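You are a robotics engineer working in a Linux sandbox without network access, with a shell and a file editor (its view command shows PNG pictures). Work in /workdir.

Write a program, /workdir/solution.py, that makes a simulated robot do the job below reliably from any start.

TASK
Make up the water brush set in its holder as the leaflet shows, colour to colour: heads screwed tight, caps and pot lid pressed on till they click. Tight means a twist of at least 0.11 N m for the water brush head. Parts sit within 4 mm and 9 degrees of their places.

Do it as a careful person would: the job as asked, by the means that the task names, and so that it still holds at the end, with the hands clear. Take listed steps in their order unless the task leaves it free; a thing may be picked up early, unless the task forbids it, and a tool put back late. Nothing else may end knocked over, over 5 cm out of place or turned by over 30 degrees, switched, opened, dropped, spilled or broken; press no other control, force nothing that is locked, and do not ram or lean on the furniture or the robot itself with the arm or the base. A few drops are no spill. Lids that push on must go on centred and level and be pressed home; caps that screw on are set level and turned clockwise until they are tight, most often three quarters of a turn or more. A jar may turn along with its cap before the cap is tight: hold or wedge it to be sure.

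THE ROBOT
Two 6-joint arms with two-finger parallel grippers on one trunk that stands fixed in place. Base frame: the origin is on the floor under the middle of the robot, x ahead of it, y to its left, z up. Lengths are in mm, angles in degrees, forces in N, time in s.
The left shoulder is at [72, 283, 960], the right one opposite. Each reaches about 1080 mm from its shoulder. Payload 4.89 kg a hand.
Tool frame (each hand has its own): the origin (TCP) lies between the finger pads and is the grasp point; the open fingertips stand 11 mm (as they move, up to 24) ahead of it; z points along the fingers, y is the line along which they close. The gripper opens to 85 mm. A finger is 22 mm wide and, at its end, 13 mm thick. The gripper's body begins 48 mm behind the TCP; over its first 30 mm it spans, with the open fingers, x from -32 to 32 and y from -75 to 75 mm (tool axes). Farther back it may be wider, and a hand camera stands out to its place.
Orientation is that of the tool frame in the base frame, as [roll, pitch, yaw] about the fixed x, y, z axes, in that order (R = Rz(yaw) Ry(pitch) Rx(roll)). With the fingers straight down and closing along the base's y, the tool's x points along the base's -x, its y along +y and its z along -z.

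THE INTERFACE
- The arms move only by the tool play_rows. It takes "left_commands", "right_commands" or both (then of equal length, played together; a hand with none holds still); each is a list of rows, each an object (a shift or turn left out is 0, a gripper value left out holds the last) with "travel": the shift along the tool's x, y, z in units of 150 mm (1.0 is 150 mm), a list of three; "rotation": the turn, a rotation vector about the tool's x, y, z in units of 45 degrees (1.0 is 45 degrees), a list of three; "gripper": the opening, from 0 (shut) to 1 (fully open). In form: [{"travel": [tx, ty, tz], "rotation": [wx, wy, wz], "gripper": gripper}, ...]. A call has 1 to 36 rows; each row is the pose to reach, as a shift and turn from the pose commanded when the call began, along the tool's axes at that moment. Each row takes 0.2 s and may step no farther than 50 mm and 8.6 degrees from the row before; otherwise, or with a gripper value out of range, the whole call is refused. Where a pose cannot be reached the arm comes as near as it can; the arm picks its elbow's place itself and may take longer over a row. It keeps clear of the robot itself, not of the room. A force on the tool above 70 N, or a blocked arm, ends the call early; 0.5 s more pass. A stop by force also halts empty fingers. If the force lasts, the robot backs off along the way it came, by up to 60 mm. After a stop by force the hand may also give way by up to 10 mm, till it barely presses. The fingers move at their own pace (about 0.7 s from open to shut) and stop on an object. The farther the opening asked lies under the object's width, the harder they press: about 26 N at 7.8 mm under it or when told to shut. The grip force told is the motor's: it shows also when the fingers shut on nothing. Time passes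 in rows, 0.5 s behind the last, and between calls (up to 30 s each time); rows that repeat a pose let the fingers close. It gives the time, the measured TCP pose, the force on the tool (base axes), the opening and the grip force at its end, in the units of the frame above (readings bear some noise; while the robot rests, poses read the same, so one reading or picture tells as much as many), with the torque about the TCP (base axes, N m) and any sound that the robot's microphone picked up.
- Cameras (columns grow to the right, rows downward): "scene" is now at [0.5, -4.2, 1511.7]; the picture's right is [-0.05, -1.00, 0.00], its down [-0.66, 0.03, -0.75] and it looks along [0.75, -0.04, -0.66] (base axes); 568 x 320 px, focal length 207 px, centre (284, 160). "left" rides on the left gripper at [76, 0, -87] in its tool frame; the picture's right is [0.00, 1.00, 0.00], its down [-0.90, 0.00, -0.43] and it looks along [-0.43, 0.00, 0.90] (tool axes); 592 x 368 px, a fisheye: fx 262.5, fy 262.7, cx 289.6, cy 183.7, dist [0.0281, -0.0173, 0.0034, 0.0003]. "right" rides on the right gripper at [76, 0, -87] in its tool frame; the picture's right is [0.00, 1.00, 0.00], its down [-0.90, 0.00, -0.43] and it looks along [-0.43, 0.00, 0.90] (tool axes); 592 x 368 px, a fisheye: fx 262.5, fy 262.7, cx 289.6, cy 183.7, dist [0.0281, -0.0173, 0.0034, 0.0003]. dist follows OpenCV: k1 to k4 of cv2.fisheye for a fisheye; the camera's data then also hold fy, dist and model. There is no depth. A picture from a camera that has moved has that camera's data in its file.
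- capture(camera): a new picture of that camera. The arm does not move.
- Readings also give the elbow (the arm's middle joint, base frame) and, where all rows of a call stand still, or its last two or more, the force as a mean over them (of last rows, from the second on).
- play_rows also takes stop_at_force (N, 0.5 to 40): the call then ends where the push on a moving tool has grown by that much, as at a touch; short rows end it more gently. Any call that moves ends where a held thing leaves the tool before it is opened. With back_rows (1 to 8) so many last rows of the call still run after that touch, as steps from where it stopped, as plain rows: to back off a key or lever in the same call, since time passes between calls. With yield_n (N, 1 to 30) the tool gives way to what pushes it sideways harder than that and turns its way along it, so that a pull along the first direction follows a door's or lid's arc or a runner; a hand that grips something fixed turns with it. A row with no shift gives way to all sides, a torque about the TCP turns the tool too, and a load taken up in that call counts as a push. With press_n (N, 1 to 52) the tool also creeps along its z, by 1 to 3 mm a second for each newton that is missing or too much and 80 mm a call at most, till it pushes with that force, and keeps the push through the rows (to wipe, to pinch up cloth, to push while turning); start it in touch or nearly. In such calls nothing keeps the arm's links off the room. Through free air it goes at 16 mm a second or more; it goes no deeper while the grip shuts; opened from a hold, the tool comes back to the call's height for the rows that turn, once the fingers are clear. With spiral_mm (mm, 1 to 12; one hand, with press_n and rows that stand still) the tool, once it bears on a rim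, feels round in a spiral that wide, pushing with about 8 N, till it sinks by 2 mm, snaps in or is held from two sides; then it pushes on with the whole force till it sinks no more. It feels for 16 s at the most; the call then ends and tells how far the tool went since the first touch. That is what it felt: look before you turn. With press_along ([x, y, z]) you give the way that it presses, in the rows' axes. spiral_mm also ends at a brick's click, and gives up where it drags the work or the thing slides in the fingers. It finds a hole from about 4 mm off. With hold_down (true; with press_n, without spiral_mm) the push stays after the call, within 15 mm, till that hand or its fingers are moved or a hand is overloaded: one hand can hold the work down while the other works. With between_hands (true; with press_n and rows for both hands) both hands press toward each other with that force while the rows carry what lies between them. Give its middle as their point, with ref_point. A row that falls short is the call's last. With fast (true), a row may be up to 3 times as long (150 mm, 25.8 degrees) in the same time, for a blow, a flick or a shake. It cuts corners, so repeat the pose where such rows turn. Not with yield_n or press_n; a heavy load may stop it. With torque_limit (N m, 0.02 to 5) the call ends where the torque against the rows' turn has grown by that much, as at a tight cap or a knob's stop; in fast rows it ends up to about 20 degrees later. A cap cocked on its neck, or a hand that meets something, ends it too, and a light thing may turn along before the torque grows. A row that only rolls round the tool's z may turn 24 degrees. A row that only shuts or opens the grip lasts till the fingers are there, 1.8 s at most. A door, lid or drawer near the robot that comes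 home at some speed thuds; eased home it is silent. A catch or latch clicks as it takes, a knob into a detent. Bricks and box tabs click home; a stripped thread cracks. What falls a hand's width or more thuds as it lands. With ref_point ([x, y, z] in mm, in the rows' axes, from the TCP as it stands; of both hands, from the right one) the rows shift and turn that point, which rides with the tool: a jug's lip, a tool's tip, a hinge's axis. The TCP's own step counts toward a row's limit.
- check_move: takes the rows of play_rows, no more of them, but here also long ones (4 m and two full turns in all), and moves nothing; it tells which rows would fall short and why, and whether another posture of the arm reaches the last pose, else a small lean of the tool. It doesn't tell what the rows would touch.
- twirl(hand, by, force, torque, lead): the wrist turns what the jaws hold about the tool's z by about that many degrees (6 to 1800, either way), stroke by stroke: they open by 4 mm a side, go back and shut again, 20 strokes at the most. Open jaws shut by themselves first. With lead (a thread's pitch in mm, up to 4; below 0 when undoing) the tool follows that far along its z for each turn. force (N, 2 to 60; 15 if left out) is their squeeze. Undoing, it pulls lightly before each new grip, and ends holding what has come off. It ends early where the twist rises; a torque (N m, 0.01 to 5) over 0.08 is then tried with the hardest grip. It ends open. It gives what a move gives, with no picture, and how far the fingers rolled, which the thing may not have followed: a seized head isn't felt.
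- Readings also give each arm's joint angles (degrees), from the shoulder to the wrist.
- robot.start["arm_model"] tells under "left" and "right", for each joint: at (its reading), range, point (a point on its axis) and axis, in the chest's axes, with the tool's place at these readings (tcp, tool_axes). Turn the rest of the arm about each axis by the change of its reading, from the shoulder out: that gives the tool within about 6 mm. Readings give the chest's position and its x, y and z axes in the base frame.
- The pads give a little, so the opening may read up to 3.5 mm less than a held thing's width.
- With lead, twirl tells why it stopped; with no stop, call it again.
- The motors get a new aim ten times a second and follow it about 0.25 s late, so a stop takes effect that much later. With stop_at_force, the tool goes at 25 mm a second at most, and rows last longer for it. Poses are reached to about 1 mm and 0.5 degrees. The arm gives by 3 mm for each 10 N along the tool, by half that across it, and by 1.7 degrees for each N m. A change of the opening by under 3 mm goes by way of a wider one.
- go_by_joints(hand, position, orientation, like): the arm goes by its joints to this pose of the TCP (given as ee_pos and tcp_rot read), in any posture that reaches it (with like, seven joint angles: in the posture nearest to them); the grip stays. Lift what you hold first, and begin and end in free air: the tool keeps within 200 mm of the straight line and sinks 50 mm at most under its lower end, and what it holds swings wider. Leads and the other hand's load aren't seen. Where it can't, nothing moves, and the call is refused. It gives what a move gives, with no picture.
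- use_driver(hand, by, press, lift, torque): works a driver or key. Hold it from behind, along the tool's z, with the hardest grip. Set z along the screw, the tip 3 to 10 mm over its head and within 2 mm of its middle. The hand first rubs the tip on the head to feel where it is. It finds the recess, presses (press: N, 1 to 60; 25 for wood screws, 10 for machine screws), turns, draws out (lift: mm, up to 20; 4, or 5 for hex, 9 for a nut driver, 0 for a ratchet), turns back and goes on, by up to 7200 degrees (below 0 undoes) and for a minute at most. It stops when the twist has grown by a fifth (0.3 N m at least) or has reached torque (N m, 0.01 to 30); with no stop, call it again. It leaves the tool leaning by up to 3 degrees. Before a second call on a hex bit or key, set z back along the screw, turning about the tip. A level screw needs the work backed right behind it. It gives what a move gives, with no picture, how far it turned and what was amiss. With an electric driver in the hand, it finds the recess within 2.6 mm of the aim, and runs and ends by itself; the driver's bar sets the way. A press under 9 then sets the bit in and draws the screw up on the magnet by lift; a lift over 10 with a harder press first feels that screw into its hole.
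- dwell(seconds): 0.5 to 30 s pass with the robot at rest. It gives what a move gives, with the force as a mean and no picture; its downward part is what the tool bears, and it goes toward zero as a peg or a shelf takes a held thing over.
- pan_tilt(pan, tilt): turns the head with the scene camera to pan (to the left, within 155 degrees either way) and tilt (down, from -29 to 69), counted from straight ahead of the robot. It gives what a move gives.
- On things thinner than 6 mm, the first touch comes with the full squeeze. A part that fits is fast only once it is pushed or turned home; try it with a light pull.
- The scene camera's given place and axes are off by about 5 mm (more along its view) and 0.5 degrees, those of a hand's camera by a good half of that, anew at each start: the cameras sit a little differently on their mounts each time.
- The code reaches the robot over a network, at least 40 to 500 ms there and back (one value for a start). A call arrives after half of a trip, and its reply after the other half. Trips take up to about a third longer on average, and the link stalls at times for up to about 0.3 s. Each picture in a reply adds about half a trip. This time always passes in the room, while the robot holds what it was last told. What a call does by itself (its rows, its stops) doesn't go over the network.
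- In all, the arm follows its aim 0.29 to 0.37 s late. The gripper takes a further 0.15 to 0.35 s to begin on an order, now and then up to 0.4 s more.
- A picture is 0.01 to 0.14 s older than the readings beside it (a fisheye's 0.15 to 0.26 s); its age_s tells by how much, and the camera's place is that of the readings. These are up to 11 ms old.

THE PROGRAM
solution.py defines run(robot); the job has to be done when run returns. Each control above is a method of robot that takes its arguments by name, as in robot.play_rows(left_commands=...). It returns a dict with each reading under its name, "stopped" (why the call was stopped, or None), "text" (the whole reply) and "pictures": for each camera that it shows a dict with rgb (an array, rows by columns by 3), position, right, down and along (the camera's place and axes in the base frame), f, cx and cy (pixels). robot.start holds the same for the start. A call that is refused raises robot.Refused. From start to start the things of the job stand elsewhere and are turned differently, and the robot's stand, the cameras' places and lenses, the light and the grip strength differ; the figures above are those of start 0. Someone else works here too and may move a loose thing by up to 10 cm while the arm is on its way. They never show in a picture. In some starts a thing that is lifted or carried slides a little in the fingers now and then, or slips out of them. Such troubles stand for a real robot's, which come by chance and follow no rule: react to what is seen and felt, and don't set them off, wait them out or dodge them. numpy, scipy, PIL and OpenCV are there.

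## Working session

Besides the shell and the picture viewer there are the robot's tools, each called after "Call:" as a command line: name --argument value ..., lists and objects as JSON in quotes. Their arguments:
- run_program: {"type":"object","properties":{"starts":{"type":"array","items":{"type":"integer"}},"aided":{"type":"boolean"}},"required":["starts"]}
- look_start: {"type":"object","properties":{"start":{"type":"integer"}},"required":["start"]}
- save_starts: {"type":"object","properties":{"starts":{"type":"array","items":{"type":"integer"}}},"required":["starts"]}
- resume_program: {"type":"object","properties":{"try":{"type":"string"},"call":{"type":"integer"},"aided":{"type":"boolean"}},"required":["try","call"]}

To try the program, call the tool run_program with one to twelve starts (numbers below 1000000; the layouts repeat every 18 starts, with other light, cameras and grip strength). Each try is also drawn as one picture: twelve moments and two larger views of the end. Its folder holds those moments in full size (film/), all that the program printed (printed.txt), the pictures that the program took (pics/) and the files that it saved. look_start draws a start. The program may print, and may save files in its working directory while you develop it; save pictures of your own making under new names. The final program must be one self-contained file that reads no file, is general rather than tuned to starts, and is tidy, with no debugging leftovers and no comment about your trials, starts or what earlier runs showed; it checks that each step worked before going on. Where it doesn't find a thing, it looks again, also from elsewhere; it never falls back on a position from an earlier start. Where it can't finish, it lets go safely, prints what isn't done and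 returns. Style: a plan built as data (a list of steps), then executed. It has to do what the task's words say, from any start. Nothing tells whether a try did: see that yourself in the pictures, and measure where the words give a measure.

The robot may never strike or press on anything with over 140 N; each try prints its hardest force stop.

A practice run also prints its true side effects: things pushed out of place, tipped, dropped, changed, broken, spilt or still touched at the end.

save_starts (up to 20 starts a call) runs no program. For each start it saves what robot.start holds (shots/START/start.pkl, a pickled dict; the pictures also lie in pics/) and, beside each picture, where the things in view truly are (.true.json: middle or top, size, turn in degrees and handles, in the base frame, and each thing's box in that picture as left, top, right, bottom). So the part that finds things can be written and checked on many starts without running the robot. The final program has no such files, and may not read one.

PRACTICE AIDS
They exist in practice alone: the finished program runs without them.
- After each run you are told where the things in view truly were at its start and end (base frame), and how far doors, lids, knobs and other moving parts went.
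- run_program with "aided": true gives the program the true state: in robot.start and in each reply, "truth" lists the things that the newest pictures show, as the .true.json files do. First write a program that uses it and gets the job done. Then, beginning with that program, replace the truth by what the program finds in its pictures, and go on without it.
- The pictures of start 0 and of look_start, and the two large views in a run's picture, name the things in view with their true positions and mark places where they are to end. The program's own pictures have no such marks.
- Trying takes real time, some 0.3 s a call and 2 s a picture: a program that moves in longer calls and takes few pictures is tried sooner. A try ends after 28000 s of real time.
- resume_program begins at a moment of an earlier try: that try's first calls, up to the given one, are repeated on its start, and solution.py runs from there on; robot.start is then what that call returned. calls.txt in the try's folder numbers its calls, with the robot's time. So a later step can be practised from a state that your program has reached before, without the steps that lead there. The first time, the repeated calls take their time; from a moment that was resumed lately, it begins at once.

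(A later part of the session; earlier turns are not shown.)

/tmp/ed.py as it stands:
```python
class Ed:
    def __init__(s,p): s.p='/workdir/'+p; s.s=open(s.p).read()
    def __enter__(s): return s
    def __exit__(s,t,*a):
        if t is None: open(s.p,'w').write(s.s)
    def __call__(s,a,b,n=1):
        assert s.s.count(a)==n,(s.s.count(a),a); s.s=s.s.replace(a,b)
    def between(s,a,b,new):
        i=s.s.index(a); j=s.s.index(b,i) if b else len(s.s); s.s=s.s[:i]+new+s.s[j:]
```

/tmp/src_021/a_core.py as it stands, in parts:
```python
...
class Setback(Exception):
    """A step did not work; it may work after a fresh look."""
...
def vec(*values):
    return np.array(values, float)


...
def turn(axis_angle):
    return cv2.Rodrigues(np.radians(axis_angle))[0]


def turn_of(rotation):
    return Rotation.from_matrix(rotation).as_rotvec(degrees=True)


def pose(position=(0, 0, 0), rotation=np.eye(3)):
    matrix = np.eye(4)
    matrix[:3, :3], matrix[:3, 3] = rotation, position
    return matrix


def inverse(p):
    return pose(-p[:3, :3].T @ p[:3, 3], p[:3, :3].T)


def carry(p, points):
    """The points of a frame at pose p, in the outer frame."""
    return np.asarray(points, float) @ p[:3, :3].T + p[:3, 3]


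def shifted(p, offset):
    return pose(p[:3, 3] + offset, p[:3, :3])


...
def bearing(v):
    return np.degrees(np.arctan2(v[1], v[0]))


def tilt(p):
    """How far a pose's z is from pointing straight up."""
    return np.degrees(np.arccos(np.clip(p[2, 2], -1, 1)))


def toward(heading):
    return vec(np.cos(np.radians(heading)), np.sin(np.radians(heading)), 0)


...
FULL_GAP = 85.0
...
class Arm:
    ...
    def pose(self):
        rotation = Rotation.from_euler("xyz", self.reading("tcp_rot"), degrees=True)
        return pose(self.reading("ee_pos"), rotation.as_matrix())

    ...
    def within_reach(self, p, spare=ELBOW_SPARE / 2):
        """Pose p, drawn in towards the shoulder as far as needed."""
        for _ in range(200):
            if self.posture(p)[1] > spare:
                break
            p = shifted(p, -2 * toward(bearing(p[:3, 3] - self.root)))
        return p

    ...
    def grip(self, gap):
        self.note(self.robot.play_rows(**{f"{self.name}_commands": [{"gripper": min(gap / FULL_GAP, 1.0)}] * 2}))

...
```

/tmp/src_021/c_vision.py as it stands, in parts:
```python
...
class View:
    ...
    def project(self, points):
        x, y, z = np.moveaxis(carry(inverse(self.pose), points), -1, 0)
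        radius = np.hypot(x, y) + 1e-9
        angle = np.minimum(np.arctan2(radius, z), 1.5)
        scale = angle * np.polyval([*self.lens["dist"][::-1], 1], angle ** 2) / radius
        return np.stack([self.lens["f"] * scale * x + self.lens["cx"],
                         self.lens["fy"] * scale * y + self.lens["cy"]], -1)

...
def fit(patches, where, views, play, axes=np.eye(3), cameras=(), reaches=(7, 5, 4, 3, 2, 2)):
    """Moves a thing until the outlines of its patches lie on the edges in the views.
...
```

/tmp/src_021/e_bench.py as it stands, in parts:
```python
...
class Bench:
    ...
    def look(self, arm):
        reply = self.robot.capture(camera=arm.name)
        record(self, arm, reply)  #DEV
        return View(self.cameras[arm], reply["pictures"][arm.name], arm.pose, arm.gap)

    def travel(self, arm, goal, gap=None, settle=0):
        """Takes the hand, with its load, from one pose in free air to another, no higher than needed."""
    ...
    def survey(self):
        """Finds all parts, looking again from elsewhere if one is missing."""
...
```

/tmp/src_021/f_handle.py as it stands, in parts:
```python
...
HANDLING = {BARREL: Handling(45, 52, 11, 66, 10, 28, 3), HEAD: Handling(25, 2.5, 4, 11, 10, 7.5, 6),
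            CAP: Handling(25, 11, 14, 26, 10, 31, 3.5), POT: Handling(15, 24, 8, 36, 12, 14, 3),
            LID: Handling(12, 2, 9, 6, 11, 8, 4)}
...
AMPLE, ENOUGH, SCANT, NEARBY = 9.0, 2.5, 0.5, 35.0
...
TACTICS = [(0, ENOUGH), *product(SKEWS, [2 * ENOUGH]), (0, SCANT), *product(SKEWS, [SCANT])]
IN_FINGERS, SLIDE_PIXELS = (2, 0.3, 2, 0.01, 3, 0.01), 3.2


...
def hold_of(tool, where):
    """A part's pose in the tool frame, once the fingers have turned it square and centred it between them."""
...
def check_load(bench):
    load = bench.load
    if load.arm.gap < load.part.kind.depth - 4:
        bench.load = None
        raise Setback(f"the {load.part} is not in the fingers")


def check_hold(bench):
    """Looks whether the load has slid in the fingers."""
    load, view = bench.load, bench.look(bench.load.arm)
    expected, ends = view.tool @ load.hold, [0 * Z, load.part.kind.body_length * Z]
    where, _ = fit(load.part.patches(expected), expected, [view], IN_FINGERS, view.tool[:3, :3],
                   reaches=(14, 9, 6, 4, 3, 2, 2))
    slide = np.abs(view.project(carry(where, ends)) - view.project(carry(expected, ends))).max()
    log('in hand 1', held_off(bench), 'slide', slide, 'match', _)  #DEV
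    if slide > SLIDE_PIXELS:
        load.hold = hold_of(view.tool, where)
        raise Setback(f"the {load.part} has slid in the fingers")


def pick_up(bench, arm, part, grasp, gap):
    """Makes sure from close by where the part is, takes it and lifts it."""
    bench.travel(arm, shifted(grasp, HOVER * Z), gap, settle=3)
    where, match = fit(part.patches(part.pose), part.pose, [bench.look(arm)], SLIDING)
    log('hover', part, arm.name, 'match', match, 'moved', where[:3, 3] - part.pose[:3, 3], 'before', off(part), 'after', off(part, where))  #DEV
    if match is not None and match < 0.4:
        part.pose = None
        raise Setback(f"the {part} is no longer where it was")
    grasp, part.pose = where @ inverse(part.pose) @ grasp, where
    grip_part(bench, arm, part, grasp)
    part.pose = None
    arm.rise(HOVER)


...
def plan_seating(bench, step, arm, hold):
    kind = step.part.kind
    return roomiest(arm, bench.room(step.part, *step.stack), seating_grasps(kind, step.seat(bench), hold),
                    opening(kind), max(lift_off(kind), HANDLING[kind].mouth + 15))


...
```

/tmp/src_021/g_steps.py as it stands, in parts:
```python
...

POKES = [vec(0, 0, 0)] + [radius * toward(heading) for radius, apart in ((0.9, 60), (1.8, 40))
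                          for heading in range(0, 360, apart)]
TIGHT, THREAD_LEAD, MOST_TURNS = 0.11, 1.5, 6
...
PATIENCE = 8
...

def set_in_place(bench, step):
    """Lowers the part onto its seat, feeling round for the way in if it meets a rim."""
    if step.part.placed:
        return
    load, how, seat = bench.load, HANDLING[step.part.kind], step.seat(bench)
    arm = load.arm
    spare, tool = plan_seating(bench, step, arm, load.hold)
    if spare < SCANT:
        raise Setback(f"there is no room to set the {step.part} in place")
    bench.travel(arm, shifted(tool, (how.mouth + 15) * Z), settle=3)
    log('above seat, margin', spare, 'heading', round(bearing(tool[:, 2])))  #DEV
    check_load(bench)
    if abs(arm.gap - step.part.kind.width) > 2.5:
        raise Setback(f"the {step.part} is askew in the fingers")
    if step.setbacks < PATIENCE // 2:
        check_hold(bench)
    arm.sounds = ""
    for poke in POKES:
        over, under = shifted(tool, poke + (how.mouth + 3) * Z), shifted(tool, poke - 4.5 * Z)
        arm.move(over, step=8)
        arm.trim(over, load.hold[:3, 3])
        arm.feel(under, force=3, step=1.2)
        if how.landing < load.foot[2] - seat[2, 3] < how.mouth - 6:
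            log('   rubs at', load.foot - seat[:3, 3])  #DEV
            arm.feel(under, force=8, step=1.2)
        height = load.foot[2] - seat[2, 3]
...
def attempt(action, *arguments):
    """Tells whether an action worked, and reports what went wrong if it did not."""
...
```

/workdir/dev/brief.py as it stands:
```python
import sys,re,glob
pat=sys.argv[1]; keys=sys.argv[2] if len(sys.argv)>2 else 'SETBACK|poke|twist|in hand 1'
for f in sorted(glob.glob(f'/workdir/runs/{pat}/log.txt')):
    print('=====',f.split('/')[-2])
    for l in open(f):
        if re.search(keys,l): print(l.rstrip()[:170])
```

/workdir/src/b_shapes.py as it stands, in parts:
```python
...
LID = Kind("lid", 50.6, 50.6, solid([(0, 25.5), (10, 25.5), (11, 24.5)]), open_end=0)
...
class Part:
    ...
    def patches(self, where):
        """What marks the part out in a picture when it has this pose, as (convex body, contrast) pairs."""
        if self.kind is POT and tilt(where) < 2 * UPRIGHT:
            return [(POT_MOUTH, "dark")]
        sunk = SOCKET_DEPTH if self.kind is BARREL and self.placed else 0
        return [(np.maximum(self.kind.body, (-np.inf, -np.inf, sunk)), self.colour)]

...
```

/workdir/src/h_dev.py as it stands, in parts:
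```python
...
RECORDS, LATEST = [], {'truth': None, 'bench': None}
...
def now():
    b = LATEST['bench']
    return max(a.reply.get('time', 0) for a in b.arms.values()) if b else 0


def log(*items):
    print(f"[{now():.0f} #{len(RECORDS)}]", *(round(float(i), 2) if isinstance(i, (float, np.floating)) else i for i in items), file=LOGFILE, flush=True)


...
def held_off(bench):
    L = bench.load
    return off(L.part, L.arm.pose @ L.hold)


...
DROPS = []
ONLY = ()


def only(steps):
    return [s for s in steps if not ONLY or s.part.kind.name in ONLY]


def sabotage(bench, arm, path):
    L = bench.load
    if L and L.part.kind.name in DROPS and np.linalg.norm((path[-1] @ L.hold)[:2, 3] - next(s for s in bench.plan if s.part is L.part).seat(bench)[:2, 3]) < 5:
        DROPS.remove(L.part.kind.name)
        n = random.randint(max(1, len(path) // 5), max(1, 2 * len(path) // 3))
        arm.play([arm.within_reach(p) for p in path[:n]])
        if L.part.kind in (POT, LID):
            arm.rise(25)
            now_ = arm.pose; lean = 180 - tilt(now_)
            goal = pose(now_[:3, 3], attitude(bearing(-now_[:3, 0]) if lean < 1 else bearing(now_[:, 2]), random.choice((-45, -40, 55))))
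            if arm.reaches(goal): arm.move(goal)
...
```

```bash
cd /workdir && python - <<'EOF'
exec(open('/tmp/ed.py').read())
with Ed('src/f_handle.py') as r:
    r("IN_FINGERS, SLIDE_PIXELS = (2, 0.3, 2, 0.01, 3, 0.01), 3.2\n",
      "IN_FINGERS = (2, 0.3, 2, 0.01, 3, 0.01)\nSMALL_SLIDE, LARGE_SLIDE = 1.5, 9.0  # in pixels\n")
    r.between("def check_hold(bench):","def pick_up(",'''def has_slid(bench):
    """Looks whether the load has slid in the fingers; if so, notes how it is held now."""
    load, view = bench.load, bench.look(bench.load.arm)
    expected, ends = view.tool @ load.hold, [0 * Z, load.part.kind.body_length * Z]
    where, match = fit(load.part.patches(expected), expected, [view], IN_FINGERS, view.tool[:3, :3],
                       reaches=(14, 9, 6, 4, 3, 2, 2))
    slide = np.abs(view.project(carry(where, ends)) - view.project(carry(expected, ends))).max()
    log('in hand 1', held_off(bench), 'slide', slide, 'match', match, 'foot', where[:3, 3] - expected[:3, 3])  #DEV
    slid = slide > SMALL_SLIDE and (match or 0) > 0.35
    if slid:
        load.hold = hold_of(view.tool, where)
    if slide > LARGE_SLIDE:
        raise Setback(f"the {load.part} has slid far in the fingers")
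    return slid


''')
with Ed('src/g_steps.py') as r:
    r("""POKES = [vec(0, 0, 0)] + [radius * toward(heading) for radius, apart in ((0.9, 60), (1.8, 40))
""","""POKES = [vec(0, 0, 0)] + [radius * toward(heading) for radius, apart in ((0.7, 60), (1.3, 40), (2.0, 40))
""")
    r.between("def set_in_place(bench, step):","    for poke in POKES:",'''def carry_over_seat(bench, step):
    """Brings the held part over its seat. Gives the tool pose that puts it on the seat."""
    arm, part = bench.load.arm, step.part
    spare, tool = plan_seating(bench, step, arm, bench.load.hold)
    if spare < SCANT:
        raise Setback(f"there is no room to set the {part} in place")
    bench.travel(arm, shifted(tool, (HANDLING[part.kind].mouth + 15) * Z), settle=3)
    log('above seat, margin', spare, 'heading', round(bearing(tool[:, 2])), 'lean', round(180 - tilt(tool), 1))  #DEV
    check_load(bench)
    if abs(arm.gap - part.kind.width) > 2.5:
        raise Setback(f"the {part} is askew in the fingers")
    return tool


def set_in_place(bench, step):
    """Lowers the part onto its seat, feeling round for the way in if it meets a rim."""
    if step.part.placed:
        return
    load, how, seat = bench.load, HANDLING[step.part.kind], step.seat(bench)
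    arm, tool = load.arm, carry_over_seat(bench, step)
    if step.setbacks < PATIENCE // 2 and has_slid(bench):
        tool = carry_over_seat(bench, step)
    arm.sounds = ""
''')
with Ed('src/h_dev.py') as r:
    r("ONLY = ()","ONLY = ('pot', 'lid')\nFLIP = ['lid']")
    r('''def only(steps):
''','''def only(steps):
    bench = LATEST['bench']
    for s in steps:
        if s.part.kind.name in FLIP and (s.part.kind is not LID or s.stack[0].placed):
            FLIP.remove(s.part.kind.name)
            p = s.part
            p.pose = p.pose @ pose(p.kind.length * Z, turn(180 * X))
            log('FLIPPING', p)
            attempt(make_way, bench, p, -np.inf)
            attempt(free_hands, bench)
            bench.survey()
    if FLIP:
        steps = [s for s in steps if s.part.kind.name not in FLIP]
''')
EOF
python dev/build.py; sed -n '/^def only/,/^def sabotage/p' src/h_dev.py
```

```text
1664 lines
def only(steps):
    bench = LATEST['bench']
    for s in steps:
        if s.part.kind.name in FLIP and (s.part.kind is not LID or s.stack[0].placed):
            FLIP.remove(s.part.kind.name)
            p = s.part
            p.pose = p.pose @ pose(p.kind.length * Z, turn(180 * X))
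            log('FLIPPING', p)
            attempt(make_way, bench, p, -np.inf)
            attempt(free_hands, bench)
            bench.survey()
    if FLIP:
        steps = [s for s in steps if s.part.kind.name not in FLIP]
    return [s for s in steps if not ONLY or s.part.kind.name in ONLY]


def sabotage(bench, arm, path):
```

Call:
run_program --starts '[1,3,7,12]' --aided true

```text
start 1: the program ran to its end; ended at 483 s after 162 calls; force stops 0; side effects: none; picture: runs/022_start1/film.png
truly, at the start (base frame, mm): water brush barrel middle [853.0, 96.0, 746.0], turned -81.0 degrees; water brush barrel middle [810.0, 46.0, 746.0], turned -85.0 degrees; water brush barrel middle [922.0, 151.0, 746.0], turned -100.0 degrees; water pot middle [795.0, -223.0, 761.0], turned -89.0 degrees; water brush head middle [742.0, -234.0, 763.0], turned 127.0 degrees; water brush cap middle [735.0, -44.0, 760.0], turned -152.0 degrees; water brush head middle [874.0, 8.0, 763.0], turned -23.0 degrees; water brush cap middle [835.0, -153.0, 760.0], turned -105.0 degrees; water brush head middle [729.0, -111.0, 762.0], turned -110.0 degrees; water brush cap middle [749.0, -163.0, 760.0], turned -9.0 degrees; water pot lid middle [899.0, -229.0, 746.0], turned 4.0 degrees; thin brush middle [862.0, 233.0, 755.0], turned -90.0 degrees; thick brush middle [862.0, 260.0, 757.0], turned -90.0 degrees; thick brush middle [862.0, 289.0, 757.0], turned -90.0 degrees; notched board middle [847.0, 305.0, 748.0], turned -90.0 degrees; thin brush middle [862.0, 320.0, 755.0], turned -90.0 degrees
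truly, at the end (base frame, mm): water brush barrel middle [853.0, 96.0, 746.0], turned -81.0 degrees; water brush barrel middle [810.0, 46.0, 746.0], turned -85.0 degrees; water brush barrel middle [922.0, 151.0, 746.0], turned -100.0 degrees; water pot middle [938.0, -129.0, 783.0], turned -94.0 degrees; water brush head middle [742.0, -234.0, 763.0], turned 127.0 degrees; water brush cap middle [735.0, -44.0, 760.0], turned -152.0 degrees; water brush head middle [874.0, 8.0, 763.0], turned -23.0 degrees; water brush cap middle [835.0, -153.0, 760.0], turned -105.0 degrees; water brush head middle [729.0, -111.0, 762.0], turned -110.0 degrees; water brush cap middle [749.0, -163.0, 760.0], turned -9.0 degrees; water pot lid middle [938.0, -129.0, 802.0], turned -20.0 degrees; brass knob middle [772.0, 485.0, 750.0], turned -90.0 degrees; thick brush middle [862.0, 376.0, 757.0], turned -90.0 degrees; thin brush middle [862.0, 349.0, 755.0], turned -90.0 degrees; thin brush middle [862.0, 320.0, 755.0], turned -90.0 degrees; notched board middle [847.0, 305.0, 748.0], turned -90.0 degrees
Not done: green barrel, blue barrel, red barrel, green head, blue head, red head, green cap, blue cap, red cap.

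start 3: the program ran to its end; ended at 547 s after 181 calls; force stops 0; side effects: none; picture: runs/022_start3/film.png
truly, at the start (base frame, mm): water brush barrel middle [741.0, 101.0, 746.0], turned -92.0 degrees; water brush barrel middle [689.0, 44.0, 746.0], turned -71.0 degrees; water brush barrel middle [770.0, 160.0, 746.0], turned -114.0 degrees; water pot middle [650.0, -193.0, 761.0], turned 25.0 degrees; water brush head middle [833.0, -219.0, 763.0], turned 135.0 degrees; water brush cap middle [735.0, -196.0, 760.0], turned -99.0 degrees; water brush head middle [782.0, -121.0, 763.0], turned -91.0 degrees; water brush cap middle [884.0, -229.0, 760.0], turned -178.0 degrees; water brush head middle [693.0, 140.0, 762.0], turned 167.0 degrees; water brush cap middle [766.0, 59.0, 760.0], turned -143.0 degrees; water pot lid middle [754.0, -227.0, 746.0], turned -75.0 degrees; thick brush middle [762.0, 260.0, 757.0], turned -90.0 degrees; thin brush middle [762.0, 233.0, 755.0], turned -90.0 degrees; thick brush middle [762.0, 289.0, 757.0], turned -90.0 degrees; thin brush middle [762.0, 320.0, 755.0], turned -90.0 degrees; notched board middle [747.0, 305.0, 748.0], turned -90.0 degrees
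truly, at the end (base frame, mm): water brush barrel middle [741.0, 101.0, 746.0], turned -92.0 degrees; water brush barrel middle [689.0, 44.0, 746.0], turned -71.0 degrees; water brush barrel middle [770.0, 160.0, 746.0], turned -114.0 degrees; water pot middle [839.0, -129.0, 783.0], turned 23.0 degrees; water brush head middle [833.0, -219.0, 763.0], turned 135.0 degrees; water brush cap middle [735.0, -196.0, 760.0], turned -99.0 degrees; water brush head middle [782.0, -121.0, 763.0], turned -91.0 degrees; water brush cap middle [884.0, -229.0, 760.0], turned -178.0 degrees; water brush head middle [693.0, 140.0, 762.0], turned 167.0 degrees; water brush cap middle [766.0, 59.0, 760.0], turned -143.0 degrees; water pot lid middle [839.0, -129.0, 802.0], turned -168.0 degrees; brass knob middle [672.0, 485.0, 750.0], turned -90.0 degrees; thick brush middle [762.0, 376.0, 757.0], turned -90.0 degrees; thin brush middle [762.0, 349.0, 755.0], turned -90.0 degrees; thin brush middle [762.0, 320.0, 755.0], turned -90.0 degrees; notched board middle [747.0, 305.0, 748.0], turned -90.0 degrees
Setback: the white pot is no longer where it was.
Not done: green barrel, blue barrel, red barrel, green head, blue head, red head, green cap, blue cap, red cap.

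start 7: the program ran to its end; ended at 538 s after 177 calls; force stops 0; side effects: none; picture: runs/022_start7/film.png
truly, at the start (base frame, mm): water brush barrel middle [801.0, 145.0, 746.0], turned -80.0 degrees; water brush barrel middle [737.0, 81.0, 746.0], turned -83.0 degrees; water brush barrel middle [768.0, 200.0, 746.0], turned -92.0 degrees; water pot middle [692.0, -155.0, 761.0], turned 161.0 degrees; water brush head middle [691.0, -20.0, 763.0], turned -1.0 degrees; water brush cap middle [845.0, -103.0, 760.0], turned -156.0 degrees; water brush head middle [763.0, -209.0, 763.0], turned -9.0 degrees; water brush cap middle [764.0, -162.0, 760.0], turned 150.0 degrees; water brush head middle [808.0, -122.0, 762.0], turned 122.0 degrees; water brush cap middle [905.0, 206.0, 760.0], turned 161.0 degrees; water pot lid middle [828.0, -205.0, 746.0], turned -14.0 degrees; peg board middle [762.0, -15.0, 747.0], turned -90.0 degrees; thin brush middle [812.0, 283.0, 755.0], turned -90.0 degrees; thick brush middle [812.0, 310.0, 757.0], turned -90.0 degrees; thick brush middle [812.0, 339.0, 757.0], turned -90.0 degrees; notched board middle [797.0, 355.0, 748.0], turned -90.0 degrees
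truly, at the end (base frame, mm): water brush barrel middle [801.0, 145.0, 746.0], turned -80.0 degrees; water brush barrel middle [737.0, 81.0, 746.0], turned -83.0 degrees; water brush barrel middle [768.0, 200.0, 746.0], turned -92.0 degrees; water pot middle [889.0, -80.0, 783.0], turned 161.0 degrees; water brush head middle [691.0, -20.0, 763.0], turned -1.0 degrees; water brush cap middle [845.0, -103.0, 760.0], turned -156.0 degrees; water brush head middle [763.0, -209.0, 763.0], turned -9.0 degrees; water brush cap middle [764.0, -162.0, 760.0], turned 150.0 degrees; water brush head middle [808.0, -122.0, 762.0], turned 122.0 degrees; water brush cap middle [905.0, 206.0, 760.0], turned 161.0 degrees; water pot lid middle [889.0, -80.0, 802.0], turned -118.0 degrees; brass knob middle [722.0, 535.0, 750.0], turned -90.0 degrees; thick brush middle [812.0, 426.0, 757.0], turned -90.0 degrees; thin brush middle [812.0, 399.0, 755.0], turned -90.0 degrees; thin brush middle [812.0, 370.0, 755.0], turned -90.0 degrees; notched board middle [797.0, 355.0, 748.0], turned -90.0 degrees
Not done: green barrel, blue barrel, red barrel, green head, blue head, red head, green cap, blue cap, red cap.

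start 12: the program ran to its end; ended at 502 s after 167 calls; force stops 0; side effects: none; picture: runs/022_start12/film.png
truly, at the start (base frame, mm): water brush barrel middle [710.0, 144.0, 746.0], turned -87.0 degrees; water brush barrel middle [737.0, 87.0, 746.0], turned -90.0 degrees; water brush barrel middle [703.0, 211.0, 746.0], turned -114.0 degrees; water pot middle [705.0, -122.0, 761.0], turned -179.0 degrees; water brush head middle [673.0, 85.0, 747.0], turned 9.0 degrees; water brush cap middle [669.0, -13.0, 768.0], turned 101.0 degrees; water brush head middle [801.0, 162.0, 763.0], turned -123.0 degrees; water brush cap middle [678.0, 171.0, 760.0], turned -92.0 degrees; water brush head middle [769.0, 208.0, 762.0], turned 174.0 degrees; water brush cap middle [835.0, -176.0, 760.0], turned 15.0 degrees; water pot lid middle [734.0, -201.0, 746.0], turned 24.0 degrees; peg board middle [681.0, -13.0, 747.0], turned -79.0 degrees; brass knob middle [672.0, 535.0, 750.0], turned -90.0 degrees; thin brush middle [762.0, 370.0, 755.0], turned -90.0 degrees; thick brush middle [762.0, 339.0, 757.0], turned -90.0 degrees; thin brush middle [762.0, 399.0, 755.0], turned -90.0 degrees
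truly, at the end (base frame, mm): water brush barrel middle [710.0, 144.0, 746.0], turned -87.0 degrees; water brush barrel middle [737.0, 87.0, 746.0], turned -90.0 degrees; water brush barrel middle [703.0, 211.0, 746.0], turned -114.0 degrees; water pot middle [838.0, -79.0, 783.0], turned -180.0 degrees; water brush head middle [673.0, 85.0, 747.0], turned 9.0 degrees; water brush cap middle [669.0, -13.0, 768.0], turned 101.0 degrees; water brush head middle [801.0, 162.0, 763.0], turned -123.0 degrees; water brush cap middle [678.0, 171.0, 760.0], turned -92.0 degrees; water brush head middle [769.0, 208.0, 762.0], turned 174.0 degrees; water brush cap middle [835.0, -176.0, 760.0], turned 15.0 degrees; water pot lid middle [838.0, -79.0, 802.0], turned 32.0 degrees; brass knob middle [672.0, 535.0, 750.0], turned -90.0 degrees; thick brush middle [762.0, 426.0, 757.0], turned -90.0 degrees; thin brush middle [762.0, 399.0, 755.0], turned -90.0 degrees; thin brush middle [762.0, 370.0, 755.0], turned -90.0 degrees; thick brush middle [762.0, 339.0, 757.0], turned -90.0 degrees
Not done: green barrel, blue barrel, red barrel, green head, blue head, red head, green cap, blue cap, red cap.
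```

```bash
cd /workdir && python dev/brief.py '022_*' 'SETBACK|FLIP|found yellow|shift|fetch|gripped|put down|above|in hand|poke|press|review' | cut -c1-130
```

```text
===== 022_start1
[68 #12] found yellow lid [ 899.1 -229.2  745.1] 0.89 <off [ 0.1 -0.2 -0.9] tilt 0/0 z [740.0, 751.0]>
[68 #12] fetch white pot 9.0 right 0
[110 #13] gripped white pot right 44.0 37.4
[116 #13] above seat, margin 9.0 heading 0 lean 15.4
[116 #14] in hand 1 <off [-0.2 -0.3 -0.5] tilt 0/0 z [791.0, 833.0]> slide 0.61 match 0.93 foot [ 0.3  0.3 -0.1]
[126 #14]    poke [0. 0.] foot [ 0.1  0.6 -0.2] []
[191 #26] found yellow lid [ 899.  -229.   745.1] 0.87 <off [-0.   0.  -0.9] tilt 0/0 z [740.0, 751.0]>
[191 #26] review white pot [-0.5  0.9  0.4] True False
[191 #26] FLIPPING yellow lid
[191 #26] shift yellow lid right skew 0 margin 9.0 9.0 from [ 899.  -229.   745.1] to [ 882.2 -229.6  764.9] -75
[236 #27] gripped yellow lid right 50.9 37.1
[255 #27] put down yellow lid height 0.14
[323 #38] found yellow lid [ 885.8 -229.4  764.9] 0.92 <off [-0.2 -0.4 -1.1] tilt 90/90 z [732.0, 799.0]>
[323 #38] review white pot [-0.7  0.9  0.6] True False
[323 #38] fetch yellow lid 9.0 right 105
[359 #39] gripped yellow lid right 50.7 37.4
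[367 #39] above seat, margin 9.0 heading 0 lean 45.5
[367 #40] in hand 1 <off [ 1.5  0.7 -0.3] tilt 0/0 z [819.0, 831.0]> slide 1.18 match 0.8 foot [-0.2  0.  -0.6]
[376 #40]    poke [0. 0.] foot [-0.3 -0.2  8.3] []
[384 #40]    poke [0.7 0. ] foot [1.7 0.1 1.5] []
[386 #40]    press [1.1 0.1 1.5] [0.8, -0.3, 3.5] []
[387 #40]    press [1.1 0.1 1.5] [-0.9, -0.2, 5.1] []
[388 #40]    press [1.  0.1 1.4] [1.5, -0.7, 6.6] []
[390 #40]    press [1.1 0.2 1.3] [0.0, -0.7, 8.4] []
[391 #40]    press [1.4 0.3 1.2] [-0.6, -1.2, 11.3] []
[392 #40]    press [1.2 0.  0.1] [1.4, -0.9, 11.5] ['snap']
[394 #40]    press [1.4 0.2 0. ] [-0.2, -3.6, 14.3] ['snap']
[463 #52] review yellow lid [ 0.1 -0.1  0.7] True True
===== 022_start12
[71 #12] found yellow lid [ 734.2 -200.7  745.6] 0.71 <off [ 0.2  0.3 -0.4] tilt 0/0 z [740.0, 751.0]>
[71 #12] fetch white pot 9.0 right 0
[115 #13] gripped white pot right 43.1 35.5
[121 #13] above seat, margin 9.0 heading 0 lean 15.0
[121 #14] in hand 1 <off [-0.7 -0.2 -0. ] tilt 0/0 z [791.0, 833.0]> slide 0.84 match 0.95 foot [-0.1  0.1 -0.5]
[132 #14]    poke [0. 0.] foot [-0.2  0.   0.2] []
[200 #26] found yellow lid [ 734.  -200.5  745.6] 0.83 <off [ 0.   0.5 -0.4] tilt 0/0 z [740.0, 751.0]>
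[200 #26] review white pot [-0.9  0.8  0.4] True False
[200 #26] FLIPPING yellow lid
[200 #26] shift yellow lid right skew 0 margin 9.0 9.0 from [ 734.  -200.5  745.6] to [ 730.7 -201.2  765.4] -120
[244 #27] gripped yellow lid right 50.5 35.6
[259 #27] put down yellow lid height 0.21
[328 #38] found yellow lid [ 727.  -198.6  765.4] 0.87 <off [ 0.   0.4 -0.6] tilt 90/90 z [730.0, 801.0]>
[328 #38] review white pot [-1.   0.9  0.4] True False
[328 #38] fetch yellow lid 9.0 right 60
[365 #39] gripped yellow lid right 50.8 35.2
[374 #39] above seat, margin 9.0 heading 0 lean 45.3
[374 #40] in hand 1 <off [-0.2 -0.1 -0.2] tilt 0/1 z [821.0, 833.0]> slide 0.46 match 0.64 foot [ 0.1  0.  -0.2]
[383 #40]    poke [0. 0.] foot [-0.3 -0.6  7.5] []
[391 #40]    poke [0.7 0. ] foot [0.7 1.  7.5] []
[400 #40]    poke [0.4 0.6] foot [0.4 0.2 1.3] []
[402 #40]    press [0.5 0.6 1.2] [1.0, -1.3, 2.9] []
[403 #40]    press [0.9 0.6 1. ] [-0.9, -0.3, 6.2] []
[404 #40]    press [1.2 0.9 0.7] [-0.1, -0.4, 6.5] []
[406 #40]    press [1.1 0.7 0.4] [0.0, 0.1, 9.3] []
[407 #40]    press [0.7 0.  0. ] [0.7, 0.5, 11.3] ['snap']
[409 #40]    press [ 0.8 -0.  -0.1] [-1.1, -1.5, 13.8] ['snap']
[481 #52] review yellow lid [0.2 0.1 0.8] True True
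===== 022_start3
[64 #12] found yellow lid [ 754.5 -227.5  745.4] 0.69 <off [ 0.5 -0.5 -0.6] tilt 0/0 z [740.0, 751.0]>
[64 #12] fetch white pot 9.0 right 0
[99 #13] SETBACK the white pot is no longer where it was
[156 #24] found yellow lid [ 754.4 -227.5  745.4] 0.69 <off [ 0.4 -0.5 -0.6] tilt 0/0 z [740.0, 751.0]>
[156 #24] review white pot [-165.3 -111.   -22. ] False False
[156 #24] fetch white pot 9.0 right 0
[199 #25] gripped white pot right 43.1 30.3
[205 #25] above seat, margin 9.0 heading 0 lean 15.1
[205 #26] in hand 1 <off [-0.1 -0.1  0.5] tilt 0/0 z [790.0, 832.0]> slide 0.42 match 0.96 foot [ 0.3  0.2 -0.1]
[215 #26]    poke [0. 0.] foot [-0.2  0.3  0.1] []
[276 #38] found yellow lid [ 754.5 -227.6  745.4] 0.71 <off [ 0.5 -0.6 -0.6] tilt 0/0 z [740.0, 751.0]>
[276 #38] review white pot [-0.5  0.5  0.3] True False
[276 #38] FLIPPING yellow lid
[276 #38] shift yellow lid right skew 0 margin 9.0 9.0 from [ 754.5 -227.6  745.4] to [ 757.4 -227.9  765.2] -75
[321 #39] gripped yellow lid right 50.8 30.9
[336 #39] put down yellow lid height 0.48
[400 #50] found yellow lid [ 757.8 -226.5  765.2] 0.87 <off [-0.2 -0.5  0.2] tilt 90/90 z [736.0, 794.0]>
[400 #50] review white pot [-0.7  0.8  0.5] True False
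[400 #50] fetch yellow lid 9.0 right 105
[435 #51] gripped yellow lid right 50.6 30.9
[444 #51] above seat, margin 9.0 heading 0 lean 45.2
[444 #52] in hand 1 <off [ 0.  -0.   0.2] tilt 0/1 z [819.0, 831.0]> slide 0.26 match 0.81 foot [0.4 0.1 0.1]
[452 #52]    poke [0. 0.] foot [ 0.2 -0.2  1.4] []
[453 #52]    press [0.4 0.9 1.4] [0.0, 0.2, 2.3] []
[454 #52]    press [0.5 1.2 1.2] [0.2, -1.6, 5.5] []
[456 #52]    press [0.7 1.  1.1] [-0.3, -0.3, 7.5] []
[457 #52]    press [0.7 0.9 1. ] [0.2, -0.1, 10.1] []
[458 #52]    press [ 0.9  0.4 -0.2] [-0.5, -2.0, 11.1] ['snap']
[459 #52]    press [ 1.1  0.3 -0.3] [-0.8, -0.8, 14.4] ['snap']
[524 #64] review yellow lid [0.4 0.3 0.8] True True
===== 022_start7
[63 #12] found yellow lid [ 828.5 -205.4  745.4] 0.89 <off [ 0.5 -0.4 -0.6] tilt 0/0 z [740.0, 751.0]>
[153 #23] found yellow lid [ 828.5 -205.5  745.4] 0.89 <off [ 0.5 -0.5 -0.6] tilt 0/0 z [740.0, 751.0]>
[153 #23] fetch white pot 9.0 right 0
[198 #24] gripped white pot right 43.6 40.1
[204 #24] above seat, margin 9.0 heading 0 lean 15.0
[204 #25] in hand 1 <off [-0.6  0.4 -0.3] tilt 0/0 z [792.0, 834.0]> slide 0.57 match 0.9 foot [ 0.5  0.3 -0.6]
[209 #25]    poke [0. 0.] foot [-0.3 -0.5  0.1] []
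[269 #37] found yellow lid [ 828.4 -205.3  745.4] 0.9 <off [ 0.4 -0.3 -0.6] tilt 0/0 z [740.0, 751.0]>
[269 #37] review white pot [-0.7 -0.2  0.4] True False
[269 #37] FLIPPING yellow lid
[269 #37] shift yellow lid right skew 0 margin 9.0 9.0 from [ 828.4 -205.3  745.4] to [ 829.5 -205.8  765.2] -90
[314 #38] gripped yellow lid right 50.8 40.5
[327 #38] put down yellow lid height 0.31
[389 #49] found yellow lid [ 826.1 -205.8  765.2] 0.89 <off [ 0.1  0.2 -0.8] tilt 90/90 z [731.0, 800.0]>
[389 #49] review white pot [-0.5 -0.1  0.4] True False
[389 #49] fetch yellow lid 7.0 right 90
[427 #50] gripped yellow lid right 50.7 40.6
[435 #50] above seat, margin 9.0 heading 0 lean 44.9
[435 #51] in hand 1 <off [ 0.4 -0.1 -0.3] tilt 0/0 z [820.0, 831.0]> slide 0.11 match 0.69 foot [-0.   0.1  0. ]
[442 #51]    poke [0. 0.] foot [-0.4  0.1  7.5] []
[446 #51]    poke [0.7 0. ] foot [1. 0. 1.] []
[448 #51]    press [0.9 0.  1. ] [0.0, 1.0, 3.2] []
[449 #51]    press [0.9 0.1 0.8] [-0.2, -0.7, 5.5] []
[450 #51]    press [0.9 0.2 0.7] [0.2, 1.2, 6.8] []
[451 #51]    press [ 1.  -0.4  0.6] [-0.6, -0.1, 8.7] []
[452 #51]    press [ 1.2  0.3 -0.4] [0.1, -0.2, 10.3] ['snap']
[453 #51]    press [ 1.4  0.4 -0.5] [-0.5, -0.7, 13.8] ['snap']
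[516 #63] review yellow lid [0.7 0.2 0.5] True True
```

```bash
cd /workdir && python - <<'EOF'
exec(open('/tmp/ed.py').read())
with Ed('src/h_dev.py') as r:
    r("ONLY = ('pot', 'lid')\nFLIP = ['lid']","ONLY = ()\nFLIP = []\nCHANCE = 0.5\nTRIED = set()")
    r.between("def sabotage(",None,'''def sabotage(bench, arm, path):
    L = bench.load
    if L and L.part not in TRIED and np.linalg.norm((path[-1] @ L.hold)[:2, 3] - next(s for s in bench.plan if s.part is L.part).seat(bench)[:2, 3]) < 5:
        TRIED.add(L.part)
        if random.random() > CHANCE:
            return
        n = random.randint(max(1, len(path) // 5), max(1, 4 * len(path) // 5))
        here = inverse(arm.pose)
        rows = [{"travel": (s[:3, 3] / 150).tolist(), "rotation": (turn_of(s[:3, :3]) / 45).tolist()} for s in (here @ arm.within_reach(p) for p in path[:min(n + 3, 36)])]
        rows[max(min(n, len(rows)) - 2, 0)]["gripper"] = min((arm.gap + 6) / FULL_GAP, 1)
        arm.reply = bench.robot.play_rows(**{f"{arm.name}_commands": rows})
        log('DROPPING', L.part, 'row', n, 'of', len(path), 'foot', L.foot, 'tilt', round(tilt(arm.pose @ L.hold)))
        arm.grip(0)
        next(s for s in bench.plan if s.part is L.part).setbacks -= 1
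        raise Setback('dropped on purpose')
''')
EOF
python dev/build.py
```

```text
1666 lines
```

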